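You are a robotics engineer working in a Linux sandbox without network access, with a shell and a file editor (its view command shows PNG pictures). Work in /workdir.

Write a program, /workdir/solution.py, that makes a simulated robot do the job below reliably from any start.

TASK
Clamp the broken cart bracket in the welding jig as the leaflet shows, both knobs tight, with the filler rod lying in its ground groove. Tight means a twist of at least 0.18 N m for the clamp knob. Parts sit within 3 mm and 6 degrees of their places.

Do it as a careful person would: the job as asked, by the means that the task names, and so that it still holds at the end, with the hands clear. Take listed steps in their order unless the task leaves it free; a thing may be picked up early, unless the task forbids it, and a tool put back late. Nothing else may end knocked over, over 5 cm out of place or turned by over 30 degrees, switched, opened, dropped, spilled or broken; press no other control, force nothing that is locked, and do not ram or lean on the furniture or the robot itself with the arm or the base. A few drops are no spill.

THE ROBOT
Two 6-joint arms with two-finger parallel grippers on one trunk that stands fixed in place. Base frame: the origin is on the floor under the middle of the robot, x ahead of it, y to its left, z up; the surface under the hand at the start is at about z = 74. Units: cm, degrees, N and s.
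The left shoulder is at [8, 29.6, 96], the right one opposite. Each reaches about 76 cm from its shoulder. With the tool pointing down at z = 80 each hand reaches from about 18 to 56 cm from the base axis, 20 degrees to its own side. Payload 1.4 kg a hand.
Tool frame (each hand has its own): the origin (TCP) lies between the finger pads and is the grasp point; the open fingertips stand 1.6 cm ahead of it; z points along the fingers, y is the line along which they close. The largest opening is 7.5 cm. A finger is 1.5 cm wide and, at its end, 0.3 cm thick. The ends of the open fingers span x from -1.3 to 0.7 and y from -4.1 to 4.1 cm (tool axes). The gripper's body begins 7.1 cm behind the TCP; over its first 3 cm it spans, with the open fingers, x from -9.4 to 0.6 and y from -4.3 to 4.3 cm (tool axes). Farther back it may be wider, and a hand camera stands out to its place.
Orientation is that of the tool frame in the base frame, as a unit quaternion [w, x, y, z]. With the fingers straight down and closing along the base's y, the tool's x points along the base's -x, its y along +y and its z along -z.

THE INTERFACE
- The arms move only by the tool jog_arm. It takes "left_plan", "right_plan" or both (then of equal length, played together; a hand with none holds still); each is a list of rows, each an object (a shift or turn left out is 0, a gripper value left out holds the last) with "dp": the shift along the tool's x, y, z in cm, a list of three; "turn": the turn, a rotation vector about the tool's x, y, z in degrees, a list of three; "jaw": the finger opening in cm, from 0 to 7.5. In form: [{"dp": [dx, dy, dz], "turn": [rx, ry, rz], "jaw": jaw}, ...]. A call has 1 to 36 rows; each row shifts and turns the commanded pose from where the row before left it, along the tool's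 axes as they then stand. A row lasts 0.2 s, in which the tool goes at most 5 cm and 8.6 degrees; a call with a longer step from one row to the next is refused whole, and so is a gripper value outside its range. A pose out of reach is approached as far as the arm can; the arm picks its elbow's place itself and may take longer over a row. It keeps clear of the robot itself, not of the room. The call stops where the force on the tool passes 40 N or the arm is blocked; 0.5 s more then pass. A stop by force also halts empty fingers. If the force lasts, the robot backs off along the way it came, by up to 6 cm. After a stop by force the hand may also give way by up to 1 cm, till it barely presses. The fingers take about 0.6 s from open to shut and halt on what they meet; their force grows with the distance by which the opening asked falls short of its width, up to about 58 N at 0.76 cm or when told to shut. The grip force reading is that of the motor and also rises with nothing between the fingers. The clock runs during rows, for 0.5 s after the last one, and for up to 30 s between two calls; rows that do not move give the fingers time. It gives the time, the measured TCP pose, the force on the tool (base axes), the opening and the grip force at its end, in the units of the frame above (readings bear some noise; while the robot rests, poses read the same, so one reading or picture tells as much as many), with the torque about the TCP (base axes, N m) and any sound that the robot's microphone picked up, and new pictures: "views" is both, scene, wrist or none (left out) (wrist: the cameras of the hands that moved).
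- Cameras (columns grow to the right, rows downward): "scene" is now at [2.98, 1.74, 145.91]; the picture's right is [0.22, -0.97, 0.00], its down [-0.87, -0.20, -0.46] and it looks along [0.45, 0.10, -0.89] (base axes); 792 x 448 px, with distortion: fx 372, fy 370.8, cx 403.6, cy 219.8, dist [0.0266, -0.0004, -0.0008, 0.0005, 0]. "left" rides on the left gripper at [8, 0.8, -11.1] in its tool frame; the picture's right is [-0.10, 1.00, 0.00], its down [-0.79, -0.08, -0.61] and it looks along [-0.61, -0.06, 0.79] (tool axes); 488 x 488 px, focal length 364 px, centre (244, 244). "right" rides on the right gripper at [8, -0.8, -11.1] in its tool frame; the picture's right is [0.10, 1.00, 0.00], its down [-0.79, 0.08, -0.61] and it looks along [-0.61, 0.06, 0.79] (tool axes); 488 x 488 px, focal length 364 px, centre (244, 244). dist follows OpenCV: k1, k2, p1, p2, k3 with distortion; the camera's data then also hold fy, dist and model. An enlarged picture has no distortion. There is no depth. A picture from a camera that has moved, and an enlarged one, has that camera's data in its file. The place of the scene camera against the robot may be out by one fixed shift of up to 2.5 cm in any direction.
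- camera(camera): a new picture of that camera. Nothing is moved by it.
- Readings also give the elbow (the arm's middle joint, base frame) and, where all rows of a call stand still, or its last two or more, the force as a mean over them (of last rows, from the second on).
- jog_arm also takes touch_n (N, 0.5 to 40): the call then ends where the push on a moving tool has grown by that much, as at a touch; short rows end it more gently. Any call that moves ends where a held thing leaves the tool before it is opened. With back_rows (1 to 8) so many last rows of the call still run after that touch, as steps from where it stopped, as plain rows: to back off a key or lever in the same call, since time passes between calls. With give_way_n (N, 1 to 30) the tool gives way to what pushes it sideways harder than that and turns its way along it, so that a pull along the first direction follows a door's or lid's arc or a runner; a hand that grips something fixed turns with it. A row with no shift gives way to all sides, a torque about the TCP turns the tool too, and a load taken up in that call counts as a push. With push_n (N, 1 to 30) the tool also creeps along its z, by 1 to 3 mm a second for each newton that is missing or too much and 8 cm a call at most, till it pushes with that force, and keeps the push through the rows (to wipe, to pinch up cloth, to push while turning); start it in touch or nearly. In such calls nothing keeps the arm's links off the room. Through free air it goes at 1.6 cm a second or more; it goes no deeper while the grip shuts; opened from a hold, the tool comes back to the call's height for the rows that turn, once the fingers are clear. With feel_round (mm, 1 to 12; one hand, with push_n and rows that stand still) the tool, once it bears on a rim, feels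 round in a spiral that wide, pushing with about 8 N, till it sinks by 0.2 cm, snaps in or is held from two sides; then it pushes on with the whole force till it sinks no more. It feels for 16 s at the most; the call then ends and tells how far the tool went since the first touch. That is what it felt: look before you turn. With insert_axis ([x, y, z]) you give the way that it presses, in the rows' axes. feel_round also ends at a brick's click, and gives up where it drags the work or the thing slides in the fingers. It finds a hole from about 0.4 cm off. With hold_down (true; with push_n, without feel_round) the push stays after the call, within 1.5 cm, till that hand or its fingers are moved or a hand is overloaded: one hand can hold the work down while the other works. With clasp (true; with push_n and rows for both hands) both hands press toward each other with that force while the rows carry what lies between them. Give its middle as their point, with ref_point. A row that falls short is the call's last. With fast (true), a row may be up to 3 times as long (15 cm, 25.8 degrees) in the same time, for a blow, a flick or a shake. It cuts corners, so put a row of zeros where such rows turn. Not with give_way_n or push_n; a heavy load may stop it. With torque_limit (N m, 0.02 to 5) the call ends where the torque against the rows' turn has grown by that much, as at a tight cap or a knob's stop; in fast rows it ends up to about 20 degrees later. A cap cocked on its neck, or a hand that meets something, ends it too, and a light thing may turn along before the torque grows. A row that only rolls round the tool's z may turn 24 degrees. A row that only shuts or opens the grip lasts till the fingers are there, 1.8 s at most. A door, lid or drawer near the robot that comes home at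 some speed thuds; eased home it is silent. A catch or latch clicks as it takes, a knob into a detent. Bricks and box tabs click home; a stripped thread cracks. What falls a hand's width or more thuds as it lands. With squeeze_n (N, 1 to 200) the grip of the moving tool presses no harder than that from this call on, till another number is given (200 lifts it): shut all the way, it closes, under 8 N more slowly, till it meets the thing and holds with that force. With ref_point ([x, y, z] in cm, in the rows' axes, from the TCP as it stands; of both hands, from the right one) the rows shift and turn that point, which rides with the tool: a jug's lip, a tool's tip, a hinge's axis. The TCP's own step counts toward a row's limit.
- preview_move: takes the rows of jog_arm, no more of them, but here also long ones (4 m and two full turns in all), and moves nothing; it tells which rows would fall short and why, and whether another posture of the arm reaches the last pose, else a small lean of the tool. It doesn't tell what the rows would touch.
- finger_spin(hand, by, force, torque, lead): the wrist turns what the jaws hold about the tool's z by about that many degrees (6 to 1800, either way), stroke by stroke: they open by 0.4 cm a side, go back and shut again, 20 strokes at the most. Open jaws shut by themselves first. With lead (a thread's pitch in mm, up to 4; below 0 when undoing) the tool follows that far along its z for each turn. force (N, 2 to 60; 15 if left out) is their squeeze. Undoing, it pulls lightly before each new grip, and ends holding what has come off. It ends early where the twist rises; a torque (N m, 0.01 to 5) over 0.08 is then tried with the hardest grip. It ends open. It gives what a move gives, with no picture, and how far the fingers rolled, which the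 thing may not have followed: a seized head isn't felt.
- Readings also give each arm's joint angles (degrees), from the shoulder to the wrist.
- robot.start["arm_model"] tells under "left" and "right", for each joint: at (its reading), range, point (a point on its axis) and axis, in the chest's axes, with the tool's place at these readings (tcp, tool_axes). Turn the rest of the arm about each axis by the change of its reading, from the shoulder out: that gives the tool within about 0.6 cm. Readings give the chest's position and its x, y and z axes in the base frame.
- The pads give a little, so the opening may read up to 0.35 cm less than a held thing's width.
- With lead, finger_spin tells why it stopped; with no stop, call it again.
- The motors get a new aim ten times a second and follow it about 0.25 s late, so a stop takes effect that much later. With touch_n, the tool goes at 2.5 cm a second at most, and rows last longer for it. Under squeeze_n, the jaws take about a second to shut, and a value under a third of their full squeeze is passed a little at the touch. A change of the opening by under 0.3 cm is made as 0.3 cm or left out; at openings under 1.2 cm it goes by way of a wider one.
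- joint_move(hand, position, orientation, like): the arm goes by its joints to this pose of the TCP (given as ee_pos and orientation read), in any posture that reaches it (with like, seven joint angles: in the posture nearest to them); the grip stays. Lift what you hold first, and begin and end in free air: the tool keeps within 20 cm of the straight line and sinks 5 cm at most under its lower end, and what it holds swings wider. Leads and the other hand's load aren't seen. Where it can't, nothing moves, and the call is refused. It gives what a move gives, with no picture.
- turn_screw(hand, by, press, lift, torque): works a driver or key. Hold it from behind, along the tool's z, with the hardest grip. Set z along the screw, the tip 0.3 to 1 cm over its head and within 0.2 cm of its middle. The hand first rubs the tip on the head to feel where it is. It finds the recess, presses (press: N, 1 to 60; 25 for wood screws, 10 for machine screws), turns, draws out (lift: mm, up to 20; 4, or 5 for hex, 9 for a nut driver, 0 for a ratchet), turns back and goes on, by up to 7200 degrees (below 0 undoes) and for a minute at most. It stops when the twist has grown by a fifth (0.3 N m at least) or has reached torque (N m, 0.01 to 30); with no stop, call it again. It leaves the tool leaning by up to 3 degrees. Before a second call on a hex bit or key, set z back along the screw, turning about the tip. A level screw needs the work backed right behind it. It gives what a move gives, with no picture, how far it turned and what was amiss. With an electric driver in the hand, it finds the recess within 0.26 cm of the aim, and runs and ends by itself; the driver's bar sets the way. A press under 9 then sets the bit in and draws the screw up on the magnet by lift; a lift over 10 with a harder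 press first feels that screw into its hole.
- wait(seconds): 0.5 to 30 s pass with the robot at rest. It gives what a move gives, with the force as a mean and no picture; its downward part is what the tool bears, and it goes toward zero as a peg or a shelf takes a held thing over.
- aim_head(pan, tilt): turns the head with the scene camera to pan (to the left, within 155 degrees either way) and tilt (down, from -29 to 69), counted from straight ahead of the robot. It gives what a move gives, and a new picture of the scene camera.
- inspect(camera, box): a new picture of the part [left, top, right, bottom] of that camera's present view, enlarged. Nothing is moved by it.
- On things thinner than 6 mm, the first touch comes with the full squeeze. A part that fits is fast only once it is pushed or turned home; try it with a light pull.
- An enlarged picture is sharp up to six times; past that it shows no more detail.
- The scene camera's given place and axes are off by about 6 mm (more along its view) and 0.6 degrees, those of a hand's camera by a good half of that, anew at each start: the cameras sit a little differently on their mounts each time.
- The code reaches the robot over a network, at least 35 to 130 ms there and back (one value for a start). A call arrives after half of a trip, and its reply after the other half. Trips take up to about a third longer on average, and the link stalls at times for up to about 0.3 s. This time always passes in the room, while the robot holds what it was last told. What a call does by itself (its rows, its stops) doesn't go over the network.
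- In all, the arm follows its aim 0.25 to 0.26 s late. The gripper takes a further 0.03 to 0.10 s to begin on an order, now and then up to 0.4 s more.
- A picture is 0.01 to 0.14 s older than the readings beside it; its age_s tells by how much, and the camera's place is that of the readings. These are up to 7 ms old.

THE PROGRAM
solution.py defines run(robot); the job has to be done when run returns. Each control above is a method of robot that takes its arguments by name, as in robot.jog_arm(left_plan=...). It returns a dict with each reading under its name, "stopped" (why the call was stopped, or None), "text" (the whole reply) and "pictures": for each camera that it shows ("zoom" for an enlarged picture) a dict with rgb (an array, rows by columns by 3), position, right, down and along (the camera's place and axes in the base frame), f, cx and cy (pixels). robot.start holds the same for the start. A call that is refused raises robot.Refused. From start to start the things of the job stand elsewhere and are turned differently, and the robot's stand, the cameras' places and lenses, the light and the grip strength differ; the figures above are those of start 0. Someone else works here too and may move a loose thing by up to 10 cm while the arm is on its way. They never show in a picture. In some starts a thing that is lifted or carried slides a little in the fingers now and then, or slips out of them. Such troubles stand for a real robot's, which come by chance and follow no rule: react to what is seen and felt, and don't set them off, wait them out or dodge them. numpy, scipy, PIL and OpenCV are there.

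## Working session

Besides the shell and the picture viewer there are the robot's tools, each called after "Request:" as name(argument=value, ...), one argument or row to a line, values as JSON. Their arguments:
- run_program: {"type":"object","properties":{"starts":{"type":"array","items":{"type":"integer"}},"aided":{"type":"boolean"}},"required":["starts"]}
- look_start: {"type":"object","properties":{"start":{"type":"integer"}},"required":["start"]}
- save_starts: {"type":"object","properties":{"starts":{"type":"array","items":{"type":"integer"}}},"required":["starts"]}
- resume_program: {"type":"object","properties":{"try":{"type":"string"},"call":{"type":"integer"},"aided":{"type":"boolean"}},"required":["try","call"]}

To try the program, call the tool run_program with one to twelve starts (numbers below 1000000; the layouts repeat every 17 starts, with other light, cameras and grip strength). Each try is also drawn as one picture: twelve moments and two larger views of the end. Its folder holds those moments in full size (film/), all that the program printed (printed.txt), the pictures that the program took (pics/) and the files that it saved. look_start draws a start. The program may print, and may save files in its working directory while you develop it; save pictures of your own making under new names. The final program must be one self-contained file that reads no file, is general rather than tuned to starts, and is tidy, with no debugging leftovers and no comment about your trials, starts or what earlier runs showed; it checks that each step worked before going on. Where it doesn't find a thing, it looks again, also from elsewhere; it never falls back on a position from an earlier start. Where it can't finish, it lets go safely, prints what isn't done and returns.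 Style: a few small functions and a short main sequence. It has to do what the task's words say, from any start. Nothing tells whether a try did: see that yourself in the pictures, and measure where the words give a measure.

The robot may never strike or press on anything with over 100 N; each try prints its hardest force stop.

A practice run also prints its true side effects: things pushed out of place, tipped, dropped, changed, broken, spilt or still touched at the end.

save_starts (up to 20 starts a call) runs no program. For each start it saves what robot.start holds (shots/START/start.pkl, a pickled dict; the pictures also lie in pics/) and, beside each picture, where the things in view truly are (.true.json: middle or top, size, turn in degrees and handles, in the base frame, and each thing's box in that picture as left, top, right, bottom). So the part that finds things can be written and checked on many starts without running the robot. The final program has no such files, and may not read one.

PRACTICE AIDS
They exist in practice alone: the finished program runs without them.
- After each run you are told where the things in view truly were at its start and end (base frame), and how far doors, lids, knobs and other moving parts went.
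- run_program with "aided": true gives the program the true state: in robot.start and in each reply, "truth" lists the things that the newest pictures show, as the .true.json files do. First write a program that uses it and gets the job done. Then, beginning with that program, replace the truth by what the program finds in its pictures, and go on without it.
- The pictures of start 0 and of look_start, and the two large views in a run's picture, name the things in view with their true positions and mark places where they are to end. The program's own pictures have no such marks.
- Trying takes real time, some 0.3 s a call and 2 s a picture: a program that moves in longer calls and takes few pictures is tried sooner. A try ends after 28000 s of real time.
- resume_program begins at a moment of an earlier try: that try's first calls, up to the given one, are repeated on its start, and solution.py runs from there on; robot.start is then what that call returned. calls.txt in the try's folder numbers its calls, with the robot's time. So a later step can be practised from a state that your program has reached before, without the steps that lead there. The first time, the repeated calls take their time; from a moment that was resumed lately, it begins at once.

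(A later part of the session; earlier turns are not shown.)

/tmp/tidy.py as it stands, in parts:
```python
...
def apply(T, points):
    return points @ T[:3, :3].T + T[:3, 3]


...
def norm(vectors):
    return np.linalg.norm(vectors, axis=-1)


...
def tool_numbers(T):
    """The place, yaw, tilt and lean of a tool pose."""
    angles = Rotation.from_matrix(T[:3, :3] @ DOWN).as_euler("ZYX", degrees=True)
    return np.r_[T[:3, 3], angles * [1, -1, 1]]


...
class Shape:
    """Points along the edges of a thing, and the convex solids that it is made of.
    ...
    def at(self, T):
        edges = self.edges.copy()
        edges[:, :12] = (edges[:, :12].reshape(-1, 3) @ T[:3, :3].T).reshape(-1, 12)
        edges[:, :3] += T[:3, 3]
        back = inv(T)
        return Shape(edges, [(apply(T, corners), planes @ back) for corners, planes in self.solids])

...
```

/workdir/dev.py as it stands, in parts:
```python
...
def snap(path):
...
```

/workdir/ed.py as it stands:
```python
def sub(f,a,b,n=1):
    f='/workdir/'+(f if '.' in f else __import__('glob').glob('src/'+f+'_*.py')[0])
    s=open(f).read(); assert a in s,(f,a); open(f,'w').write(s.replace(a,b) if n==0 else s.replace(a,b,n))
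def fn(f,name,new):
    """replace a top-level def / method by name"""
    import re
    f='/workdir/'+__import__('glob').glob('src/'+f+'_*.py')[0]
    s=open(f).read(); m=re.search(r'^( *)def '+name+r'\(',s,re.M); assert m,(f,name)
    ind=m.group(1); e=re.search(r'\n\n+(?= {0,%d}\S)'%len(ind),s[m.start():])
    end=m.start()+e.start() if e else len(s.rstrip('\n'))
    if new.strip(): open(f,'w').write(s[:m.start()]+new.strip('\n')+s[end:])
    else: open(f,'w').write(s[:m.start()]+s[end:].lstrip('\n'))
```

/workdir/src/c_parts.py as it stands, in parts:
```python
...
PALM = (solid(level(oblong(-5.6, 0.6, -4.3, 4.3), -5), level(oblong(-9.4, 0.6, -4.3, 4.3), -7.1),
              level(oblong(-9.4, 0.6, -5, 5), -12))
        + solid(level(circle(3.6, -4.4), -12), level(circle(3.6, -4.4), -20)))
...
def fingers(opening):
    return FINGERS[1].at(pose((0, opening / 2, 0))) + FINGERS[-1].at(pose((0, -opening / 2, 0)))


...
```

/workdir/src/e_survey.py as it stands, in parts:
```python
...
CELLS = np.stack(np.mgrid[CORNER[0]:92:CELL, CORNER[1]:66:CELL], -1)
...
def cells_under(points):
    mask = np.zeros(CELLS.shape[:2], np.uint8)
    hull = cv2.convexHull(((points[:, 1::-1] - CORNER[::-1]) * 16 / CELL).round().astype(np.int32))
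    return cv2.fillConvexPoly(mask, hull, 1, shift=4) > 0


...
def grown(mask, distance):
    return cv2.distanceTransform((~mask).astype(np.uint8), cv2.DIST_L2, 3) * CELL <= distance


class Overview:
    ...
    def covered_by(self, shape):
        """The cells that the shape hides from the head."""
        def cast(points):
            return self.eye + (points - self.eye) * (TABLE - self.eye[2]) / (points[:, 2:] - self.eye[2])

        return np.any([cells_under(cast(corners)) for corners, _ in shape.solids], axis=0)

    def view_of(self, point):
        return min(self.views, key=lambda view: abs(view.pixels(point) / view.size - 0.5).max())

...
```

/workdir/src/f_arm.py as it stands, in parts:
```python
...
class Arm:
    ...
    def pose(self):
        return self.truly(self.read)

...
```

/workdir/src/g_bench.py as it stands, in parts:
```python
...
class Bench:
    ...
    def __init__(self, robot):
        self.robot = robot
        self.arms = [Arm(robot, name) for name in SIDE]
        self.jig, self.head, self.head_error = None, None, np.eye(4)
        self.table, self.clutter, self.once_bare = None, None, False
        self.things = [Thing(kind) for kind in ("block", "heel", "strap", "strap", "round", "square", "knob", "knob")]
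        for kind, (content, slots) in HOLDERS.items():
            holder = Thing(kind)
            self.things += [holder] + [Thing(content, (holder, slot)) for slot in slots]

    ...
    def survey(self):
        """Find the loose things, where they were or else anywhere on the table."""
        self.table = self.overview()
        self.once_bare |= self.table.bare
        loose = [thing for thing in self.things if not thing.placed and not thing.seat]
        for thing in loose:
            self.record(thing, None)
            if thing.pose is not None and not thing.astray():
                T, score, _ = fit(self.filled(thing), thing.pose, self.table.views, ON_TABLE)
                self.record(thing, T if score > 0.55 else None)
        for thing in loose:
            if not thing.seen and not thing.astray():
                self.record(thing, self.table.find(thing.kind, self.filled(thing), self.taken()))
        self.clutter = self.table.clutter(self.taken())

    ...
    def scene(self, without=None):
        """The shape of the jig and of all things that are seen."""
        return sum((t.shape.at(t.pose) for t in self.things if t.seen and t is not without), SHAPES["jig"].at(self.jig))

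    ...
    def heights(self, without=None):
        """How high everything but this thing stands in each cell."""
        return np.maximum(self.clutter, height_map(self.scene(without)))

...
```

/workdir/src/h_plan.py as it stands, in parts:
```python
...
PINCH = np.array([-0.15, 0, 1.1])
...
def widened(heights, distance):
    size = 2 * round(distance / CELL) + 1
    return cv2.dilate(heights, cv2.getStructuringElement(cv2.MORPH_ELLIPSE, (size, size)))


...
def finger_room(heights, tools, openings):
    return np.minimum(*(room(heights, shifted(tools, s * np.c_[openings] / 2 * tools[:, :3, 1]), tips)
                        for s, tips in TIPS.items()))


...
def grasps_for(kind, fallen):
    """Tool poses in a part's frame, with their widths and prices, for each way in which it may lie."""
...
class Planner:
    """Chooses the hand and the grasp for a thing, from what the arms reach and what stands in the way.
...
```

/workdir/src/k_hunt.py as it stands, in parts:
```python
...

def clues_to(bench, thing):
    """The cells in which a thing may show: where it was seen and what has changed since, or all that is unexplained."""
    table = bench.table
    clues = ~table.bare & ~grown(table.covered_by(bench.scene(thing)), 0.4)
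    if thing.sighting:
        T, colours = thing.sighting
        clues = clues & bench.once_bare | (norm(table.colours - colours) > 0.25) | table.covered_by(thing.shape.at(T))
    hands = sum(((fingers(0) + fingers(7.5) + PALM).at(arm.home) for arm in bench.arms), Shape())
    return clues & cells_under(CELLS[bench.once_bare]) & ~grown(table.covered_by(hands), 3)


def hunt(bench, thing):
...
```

View /workdir/v/a.png

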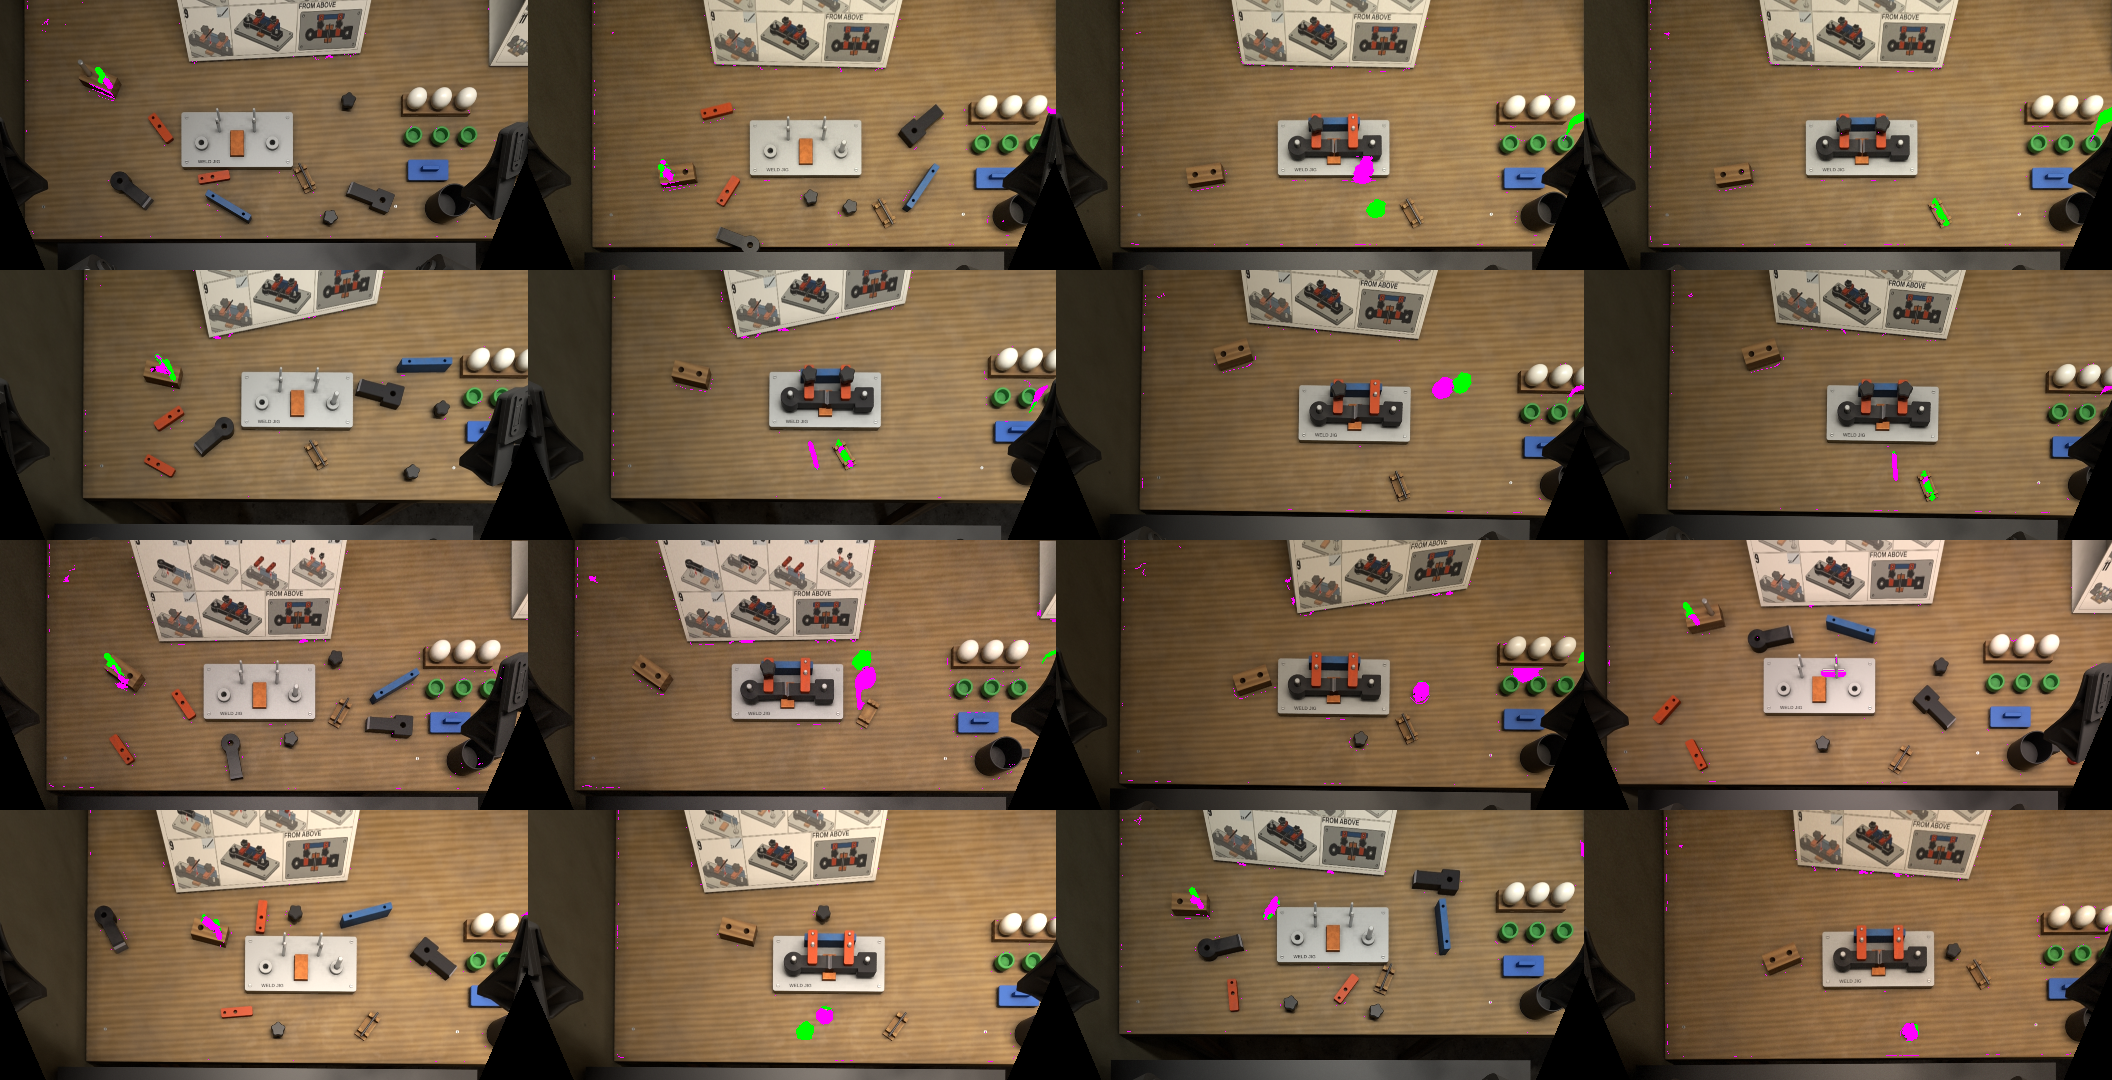

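```bash
cd /workdir; cat > /tmp/e.py <<'EOF'
import sys; sys.path.insert(0,'/workdir')
from ed import *
fn('k','clues_to','''
def clues_to(bench, thing):
    """The cells in which a thing may show: what is unexplained or, once it has been seen, its place and what is new."""
    table = bench.table
    clues = ~table.bare & ~grown(table.covered_by(bench.scene(thing)), 0.4)
    if thing.sighting:
        T, colours = thing.sighting
        clues = clues & table.changed(bench.first_colours) | table.changed(colours) | table.covered_by(thing.shape.at(T))
    hands = sum(((fingers(0) + fingers(7.5) + PALM).at(arm.home) for arm in bench.arms), Shape())
    return clues & cells_under(CELLS[table.bare]) & ~grown(table.covered_by(hands), 5)
''')
sub('e','''    def view_of(self, point):''','''    def changed(self, colours):
        return norm(self.colours - colours) > 0.25

    def view_of(self, point):''')
sub('g','self.table, self.clutter, self.once_bare = None, None, False','self.table, self.clutter, self.first_colours = None, None, None')
sub('g','''        self.once_bare |= self.table.bare
''','''        if self.first_colours is None:
            self.first_colours = self.table.colours
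''')
EOF
python3 /tmp/e.py; cat > t31.py <<'EOF'
from t8 import *
f=[f for f in sorted(glob.glob('runs/030_start5/snap_*plan*'))][2]; print(f)
b,kind,goal,entry=snap(f); t=[t for t in b.things if t.kind=='pin' and not t.seat][0]; print(t.pose, b.jig[:3,3])
p=Planner(b,t); G,W,P=grasps_for('pin',True); tools=t.pose@G
ok=(tools[:,2,2]<-0.17)&(abs(tools[:,2,1])<0.45)
H=b.heights(t)
for d in (0,0.25):
  for op in (0.5,0.3):
    r=finger_room(widened(H,d),tools,W+op); print(d,op,ok.sum(),(ok&(r>-0.05)).sum(),[ (tool_numbers(T)[3:5],apply(g,PINCH)[2].round(1)) for T,g in zip(tools[ok&(r>-0.05)],G[ok&(r>-0.05)])][:8])
EOF
python3 t31.py
```

```text
runs/030_start5/snap_0121_plan.pkl
[[ 0.   -1.    0.02 47.55]
 [ 0.   -0.02 -1.    6.14]
 [ 1.    0.   -0.   76.17]
 [ 0.    0.    0.    1.  ]] [44.56  6.86 74.  ]
0 0.5 212 0 []
0 0.3 212 0 []
0.25 0.5 212 0 []
0.25 0.3 212 0 []
```

```bash
cd /workdir; ls; ls runs | tail -5; wc -l src/*
```

```text
build.py
dbg.py
dev.py
ed.py
final.py
mont.py
old
pics
res.py
runs
shots
solution.py
src
st.py
st2.py
start0
t1.py
t10.py
t11.py
t12.py
t13.py
t14.py
t15.py
t16.py
t17.py
t18.py
t19.py
t2.py
t20.py
t21.py
t22.py
t23.py
t24.py
t25.py
t26.py
t27.py
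t28.py
t29.py
t3.py
t30.py
t31.py
t4.py
t5.py
t6.py
t7.py
t8.py
t9.py
v
x1.py
x2.py
x3.py
x4.py
x5.py
x6.py
x7.py
x8.py
030_start4
030_start5
030_start6
030_start7
030_start9
  110 src/a_math.py
   97 src/b_shapes.py
  137 src/c_parts.py
  173 src/d_vision.py
   97 src/e_survey.py
  181 src/f_arm.py
  151 src/g_bench.py
  244 src/h_plan.py
  187 src/i_handle.py
   62 src/j_knob.py
   84 src/k_hunt.py
  152 src/l_main.py
 1675 total
```

```bash
cd /workdir; cat src/a_math.py src/b_shapes.py src/c_parts.py
```

```text
"""Sets up the broken cart bracket in the welding jig, in the order that the leaflet shows.

Lengths are in cm and angles in degrees. A pose is a 4 x 4 matrix; a motion is six numbers, a
rotation vector and a shift. Everything is measured by fitting edge models of the parts to pictures.
"""
import collections
import functools
import itertools

import cv2
import numpy as np
from scipy import ndimage
from scipy.spatial import ConvexHull
from scipy.spatial.transform import Rotation

TABLE = 74.0
SIDE = {"left": 1.0, "right": -1.0}
X, Y, UP = np.eye(3)
DOWN = np.diag([-1.0, 1.0, -1.0])


class Trouble(Exception):
    """A step that did not work."""


# ---------------------------------------------------------------- poses

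def rot(vector):
    return cv2.Rodrigues(np.radians(np.asarray(vector, float)))[0]


def rotvec(R):
    return Rotation.from_matrix(R).as_rotvec(degrees=True)


def pose(place=(0, 0, 0), R=None):
    T = np.eye(4)
    T[:3, 3] = place
    if R is not None:
        T[:3, :3] = R
    return T


def flat(x=0.0, y=0.0, z=0.0, yaw=0.0):
    return pose((x, y, z), rot(yaw * UP))


def inv(T):
    return pose(-T[:3, :3].T @ T[:3, 3], T[:3, :3].T)


def apply(T, points):
    return points @ T[:3, :3].T + T[:3, 3]


def about(place, vector):
    """A turn about an axis through a place; also for many at once."""
    R = Rotation.from_rotvec(vector, degrees=True).as_matrix()
    T = np.zeros((*R.shape[:-2], 4, 4)) + np.eye(4)
    T[..., :3, :3], T[..., :3, 3] = R, place - (R @ place[..., None])[..., 0]
    return T


def moved(T, motion):
    return pose(T[:3, 3] + motion[3:], rot(motion[:3]) @ T[:3, :3])


def motion_between(A, B):
    return np.r_[rotvec(B[:3, :3] @ A[:3, :3].T), B[:3, 3] - A[:3, 3]]


def raised(T, height):
    return pose(height * UP) @ T


def heading(T):
    return bearing(T[:, 0])


def bearing(vector):
    return np.degrees(np.arctan2(vector[1], vector[0]))


def righting(direction):
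    """The smallest turn that brings a direction upward."""
    return unit(np.cross(direction, UP) + 1e-7 * X) * np.degrees(np.arccos(np.clip(unit(direction)[2], -1, 1)))


def norm(vectors):
    return np.linalg.norm(vectors, axis=-1)


def unit(vectors):
    return vectors / np.maximum(norm(vectors), 1e-9)[..., None]


def spread(turn, shift):
    """The covariance of a motion with these standard deviations."""
    return np.diag(np.r_[np.ones(3) * turn, np.ones(3) * shift] ** 2)


def tool(place, yaw=0.0, tilt=0.0, lean=0.0):
    """A tool pose: pointing down, leant sideways, tilted away from its camera, then turned."""
    return pose(place, rot([0, 0, yaw]) @ rot([0, -tilt, 0]) @ rot([lean, 0, 0]) @ DOWN)


def tool_numbers(T):
    """The place, yaw, tilt and lean of a tool pose."""
    angles = Rotation.from_matrix(T[:3, :3] @ DOWN).as_euler("ZYX", degrees=True)
    return np.r_[T[:3, 3], angles * [1, -1, 1]]
# ---------------------------------------------------------------- shapes

def circle(radius, x=0.0, y=0.0, angles=np.arange(0, 360, 15.0)):
    return np.c_[x + radius * np.cos(np.radians(angles)), y + radius * np.sin(np.radians(angles))]


def oblong(x0, x1, y0, y1, corner=0.0):
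    middles = [(x1 - corner, y1 - corner), (x0 + corner, y1 - corner),
               (x0 + corner, y0 + corner), (x1 - corner, y0 + corner)]
    arc = np.linspace(0, 90, 5 if corner else 1)
    return np.vstack([circle(corner, x, y, arc + 90 * i) for i, (x, y) in enumerate(middles)])


def level(outline, z):
    return np.c_[outline, np.full(len(outline), z)]


class Shape:
    """Points along the edges of a thing, and the convex solids that it is made of.

    A row of `edges` holds a place, the edge's direction, the normals of its two faces, whether it
    is a sharp crease, and the length that it stands for. A solid is its corners and its planes.
    """

    def __init__(self, edges=np.zeros((0, 14)), solids=()):
        self.edges, self.solids = edges, list(solids)

    def __add__(self, other):
        return Shape(np.vstack([self.edges, other.edges]), self.solids + other.solids)

    def at(self, T):
        edges = self.edges.copy()
        edges[:, :12] = (edges[:, :12].reshape(-1, 3) @ T[:3, :3].T).reshape(-1, 12)
        edges[:, :3] += T[:3, 3]
        back = inv(T)
        return Shape(edges, [(apply(T, corners), planes @ back) for corners, planes in self.solids])

    def corners(self):
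        return np.vstack([corners for corners, _ in self.solids])

    def middle(self):
        return (self.corners().min(0) + self.corners().max(0)) / 2

    def hides(self, points, eye, margin):
        """Which points lie behind the shape, grown by the margin, as seen from the eye."""
        hidden = np.zeros(len(points), bool)
        sight = unit(points - eye)
        for corners, planes in self.solids:
            middle = corners.mean(0)
            miss = (middle - eye) @ (middle - eye) - (sight @ (middle - eye)) ** 2
            near = np.flatnonzero(~hidden & (miss < (norm(corners - middle).max() + 0.3) ** 2))
            outside = points[near] @ planes[:, :3].T + planes[:, 3] - margin
            rate = (eye - points[near]) @ planes[:, :3].T + 1e-9
            crossing = -outside / rate
            hidden[near] = np.where(rate < 0, crossing, 0).max(1) < np.where(rate > 0, crossing, 1).min(1)
        return hidden


def edge(a, b, face, other_face, crease=True, spacing=0.15):
    length = norm(b - a)
    count = int(length / spacing) + 1
    places = a + np.outer((np.arange(count) + 0.5) / count, b - a)
    return np.c_[places, np.tile(np.r_[unit(b - a), face, other_face, crease, length / count], (count, 1))]


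def skin(*rings, foot=True):
    """The edges of a surface through closed rings, from the lowest to the highest."""
    bands = [unit(np.cross(np.roll(a, -1, 0) - a, b - a)) for a, b in zip(rings, rings[1:])]
    count = len(rings[0])
    faces = [np.tile(-UP, (count, 1)), *bands, np.tile(UP, (count, 1))]
    rows = []
    for (k, ring), i in itertools.product(enumerate(rings), range(count)):
        face, above, beside = faces[k][i], faces[k + 1][i], faces[k][i - 1]
        if k or foot:
            rows.append(edge(ring[i], ring[(i + 1) % count], face, above, face @ above < 0.8))
        if k:
            rows.append(edge(rings[k - 1][i], ring[i], face, beside, face @ beside < 0.7))
    return Shape(np.vstack(rows))


def solid(*rings):
    corners = np.vstack(rings)
    return Shape(solids=[(corners, np.unique(ConvexHull(corners).equations.round(4), axis=0))])


def convex(*rings, foot=True):
    return skin(*rings, foot=foot) + solid(*rings)


def prism(outline, bottom, top, foot=True):
    return convex(level(outline, bottom), level(outline, top), foot=foot)


def rim(outline, z):
    """The edge of a hole in a level face."""
    ring = level(outline, z)
    return Shape(np.vstack([edge(a, b, UP, UP) for a, b in zip(ring, np.roll(ring, -1, 0))]))
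# ---------------------------------------------------------------- the jig and its parts

PLATE, BOSS = 1.65, 2.34                      # heights of the jig's plate and of its bosses
PIN_X, PIN_Y = -1.15, 8.6
STUD_X, DOWEL_X, POST_Y = 2.07, 4.7, 4.245
STUD_TOP, DOWEL_TOP = 6.23, 5.95


def post(radius, tip_radius, taper, x, y, bottom, top):
    return convex(level(circle(radius, x, y), bottom), level(circle(radius, x, y), top - taper),
                  level(circle(tip_radius, x, y), top), foot=False)


def jig_shape():
    shape = prism(oblong(-6.7, 6.7, -13.62, 13.62, 0.6), 0, PLATE) + rim(oblong(-4.3, 1.95, -1.7, 1.7), PLATE)
    for s in (1, -1):
        shape += prism(circle(1.525, PIN_X, s * PIN_Y), PLATE, BOSS, foot=False)
        shape += rim(circle(0.66, PIN_X, s * PIN_Y), BOSS)
        shape += post(0.39, 0.3, 0.1, STUD_X, s * POST_Y, PLATE, STUD_TOP)
        shape += post(0.3, 0.15, 0.25, DOWEL_X, s * POST_Y, PLATE, DOWEL_TOP)
    return shape


def half_shape(head):
    """Half of the bracket: a head around the origin, and a bevelled shank along -y."""
    def rings(outline):
        return [level(np.vstack([outline, [-1.47, -length], [1.47, -length]]), z)
                for length, z in ((8.55, 0), (8.55, 1.585), (8.13, 2))]

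    return (skin(*rings(head)) + rim(circle(0.66), 2) + solid(level(head, 0), level(head, 2))
            + solid(*rings([[1.47, 0], [-1.47, 0]])))


def knob_shape():
    angles = np.arange(0, 360, 9.0)
    star = circle(1, angles=angles) * (1.637 + 0.193 * np.cos(np.radians(5 * angles)))[:, None]
    shape = skin(level(star, 1.15), level(star, 2.07), level(0.872 * star, 2.3)) + prism(circle(0.88), 0, 1.15)
    for k in range(5):
        lobe = np.vstack([star[np.arange(8 * k - 4, 8 * k + 5)], [0, 0]])
        shape += solid(level(lobe, 1.15), level(lobe, 2.07), level(0.872 * lobe, 2.3))
    return shape


def rest_shape():
    shape = prism(oblong(-3.4, 3.4, -1.5, 1.5), 0, 0.3)
    for x in (-2.22, 2.22):
        shape += prism(oblong(x - 0.4, x + 0.4, -1.5, 1.5), 0.3, 1.4, foot=False)
        for y in (-0.5, 0.5):
            shape += prism(oblong(x - 0.4, x + 0.4, y - 0.15, y + 0.15), 1.4, 1.7, foot=False)
    return shape


def finger_shape(s):
    rings = [level(oblong(-0.706 - 0.728 * (1.644 - z), front, *sorted([s * 0.03, s * (0.03 + thick)])), z)
             for z, front, thick in ((-5, 0.6, 2.35), (-1.127, 0.614, 0.714), (1.644, 0.554, 0.265))]
    shape = skin(*rings, foot=False) + solid(*rings[:2]) + solid(*rings[1:])
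    shape.edges[:, 12] = 0
    return shape


SQUARE = oblong(-2.41, 2.41, -2.03, 2.42, 0.43)
SHAPES = {
    "jig": jig_shape(),
    "block": prism(oblong(-3, 3, -1.6, 1.6), 0, 2),
    "pin": convex(*[level(circle(r), z) for r, z in ((0.45, 0), (0.6, 0.15), (0.6, 5.25), (0.45, 5.4))]),
    "heel": prism(oblong(-0.79, 0.79, -6, 6, 0.2), 0, 2.8)
            + rim(circle(0.36, 0, POST_Y), 2.8) + rim(circle(0.36, 0, -POST_Y), 2.8),
    "round": half_shape(circle(2.25, angles=np.linspace(-49.2, 229.2, 32))),
    "square": half_shape(np.vstack([[1.47, -2.03], SQUARE[15:], SQUARE[:15], [-1.47, -2.03]])),
    "strap": prism(oblong(-4.24, 3.52, -1.08, 1.08, 0.385), 0, 1)
             + rim(circle(0.47), 1) + rim(circle(0.37, DOWEL_X - STUD_X), 1),
    "knob": knob_shape(),
    "rod": prism(circle(0.25), -3.5, 3.5).at(pose((0, 0, 0.25), rot([0, 90, 0]))),
    "pin block": prism(oblong(-2, 2, -4.2, 4.2), 0, 2.3),
    "rod rest": rest_shape(),
}
PERIOD = {"block": 180, "pin": 15, "heel": 180, "knob": 72, "rod": 180, "pin block": 180, "rod rest": 180}
COLOUR = {"block": "copper", "heel": "blue", "strap": "red"}
HOLDERS = {"pin block": ("pin", [flat(0, 2.2, 0.5), flat(0, -2.2, 0.5)]), "rod rest": ("rod", [flat(z=1.4)])}
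# Where the fingers take a part, the line along which they close, and a price. Dear grips only move it about.
DEAR = 2
SHANK_GRIPS = [((0, -5, 1.15), X, 1.3), ((0, -7.4, 1.15), X, 1.8), ((0, -2.5, 1), UP, DEAR)]
GRIPS = {
    "block": [((0, 0, 1.85), Y, 0), ((0, 0, 1.85), X, 1.5), ((0, 0, 1), X, DEAR),
              ((-1.5, 0, 1), Y, DEAR), ((-1.5, 0, 1), UP, DEAR)],
    "pin": [((0, 0, 3.95), axis, 0) for axis in level(circle(1)[:12], 0)] + [((0, 0, z), Y, DEAR) for z in (1.2, 2.6)],
    "heel": [((0, y, 1.95), X, abs(y) / 3) for y in (0, -2, 2, -4.5, 4.5)] + [((0, y, 1.4), UP, DEAR) for y in (-4, 0, 4)],
    "round": [((0, 0, 1.15), rot(yaw * UP) @ X, abs(yaw) / 30) for yaw in (0, -15, 15, -30, 30)] + SHANK_GRIPS,
    "square": [((0, -0.8, 1.15), X, 0), ((0, 1, 1.15), X, 0.7)] + SHANK_GRIPS,
    "strap": [((x, 0, 0.95), Y, abs(x) / 3) for x in (0, -1.8, 1.5, -3.2, 2.6)] + [((-2.5, 0, 0.5), UP, DEAR)],
    "knob": [((0, 0, 1.75), rot(yaw * UP) @ X, 0) for yaw in range(0, 180, 36)] + [((0, 0, 1.65), Y, DEAR)]
            + [(rot(yaw * UP) @ (0, short, 2.1), rot(yaw * UP) @ X, DEAR + 4 * short)
               for yaw in range(0, 360, 18) for short in (0, 0.35, 0.7)],
    "rod": [((x, 0, 0.25), Y, DEAR * (x != 0)) for x in (0, -1.2, 1.2, -2.6, 2.6)],
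}
# The directions in a part that may point upward when it has fallen over.
FALLEN = {"block": [Y, -X], "pin": [X], "heel": [X, Y], "strap": [Y, -X], "knob": [-UP, X, 0.874 * X + 0.486 * UP],
          "round": [-UP, Y, 0.1 * Y + X, 0.1 * Y - X], "square": [-UP, Y, 0.13 * Y + X, 0.13 * Y - X]}
# The leaflet's steps: a part, its pose in the jig, and the height at which it first meets the jig.
STEPS = [
    ("block", flat(-1.17, 0, 0.34), PLATE),
    ("pin", flat(PIN_X, -PIN_Y, 0.4), BOSS),
    ("pin", flat(PIN_X, PIN_Y, 0.4), BOSS),
    ("heel", flat(DOWEL_X, 0, PLATE), DOWEL_TOP),
    ("round", flat(PIN_X, PIN_Y, BOSS), 5.8),
    ("square", flat(PIN_X, -PIN_Y, BOSS, 180), 5.8),
    ("strap", flat(STUD_X, POST_Y, 4.42), STUD_TOP),
    ("strap", flat(STUD_X, -POST_Y, 4.42), STUD_TOP),
    ("knob", flat(STUD_X, POST_Y, 5.45), STUD_TOP),
    ("knob", flat(STUD_X, -POST_Y, 5.45), STUD_TOP),
    ("rod", flat(PIN_X, 0, 3.97), 4.34),
]
RELEASE = {"block": 0.35, "knob": 0.65, "rod": 0.45}    # how far over its place the hand stops lowering a part
STROKE, PITCH = 72, 0.125                               # a knob's turn from lobe to lobe, and its thread
FINGERS = {s: finger_shape(s) for s in (1, -1)}
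PALM = (solid(level(oblong(-5.6, 0.6, -4.3, 4.3), -5), level(oblong(-9.4, 0.6, -4.3, 4.3), -7.1),
              level(oblong(-9.4, 0.6, -5, 5), -12))
        + solid(level(circle(3.6, -4.4), -12), level(circle(3.6, -4.4), -20)))
CAMERA_BOX = solid(*[level(oblong(x0, x1, -2.4, 2.4), z) for x0, x1, z in ((0.6, 9, -14.5), (0.6, 10.6, -12.7), (7, 9.1, -10.3))])


def fingers(opening):
    return FINGERS[1].at(pose((0, opening / 2, 0))) + FINGERS[-1].at(pose((0, -opening / 2, 0)))


def rests(kind, fallen=True):
    """The poses in which a thing lies on the ground around the origin: upright, or also fallen over."""
    for up in [UP] + FALLEN.get(kind, []) * int(fallen):
        T = pose(R=rot(righting(up)))
        shape = SHAPES[kind].at(T)
        yield pose(-np.r_[shape.middle()[:2], shape.corners()[:, 2].min()]) @ T


def levelled(kind, T):
    """A thing's pose turned about its middle to the nearest way in which it can lie."""
    up = max((T[:3, :3] @ rest[2, :3] for rest in rests(kind)), key=lambda up: up[2])
    return about(apply(T, SHAPES[kind].middle()), righting(up)) @ T
```

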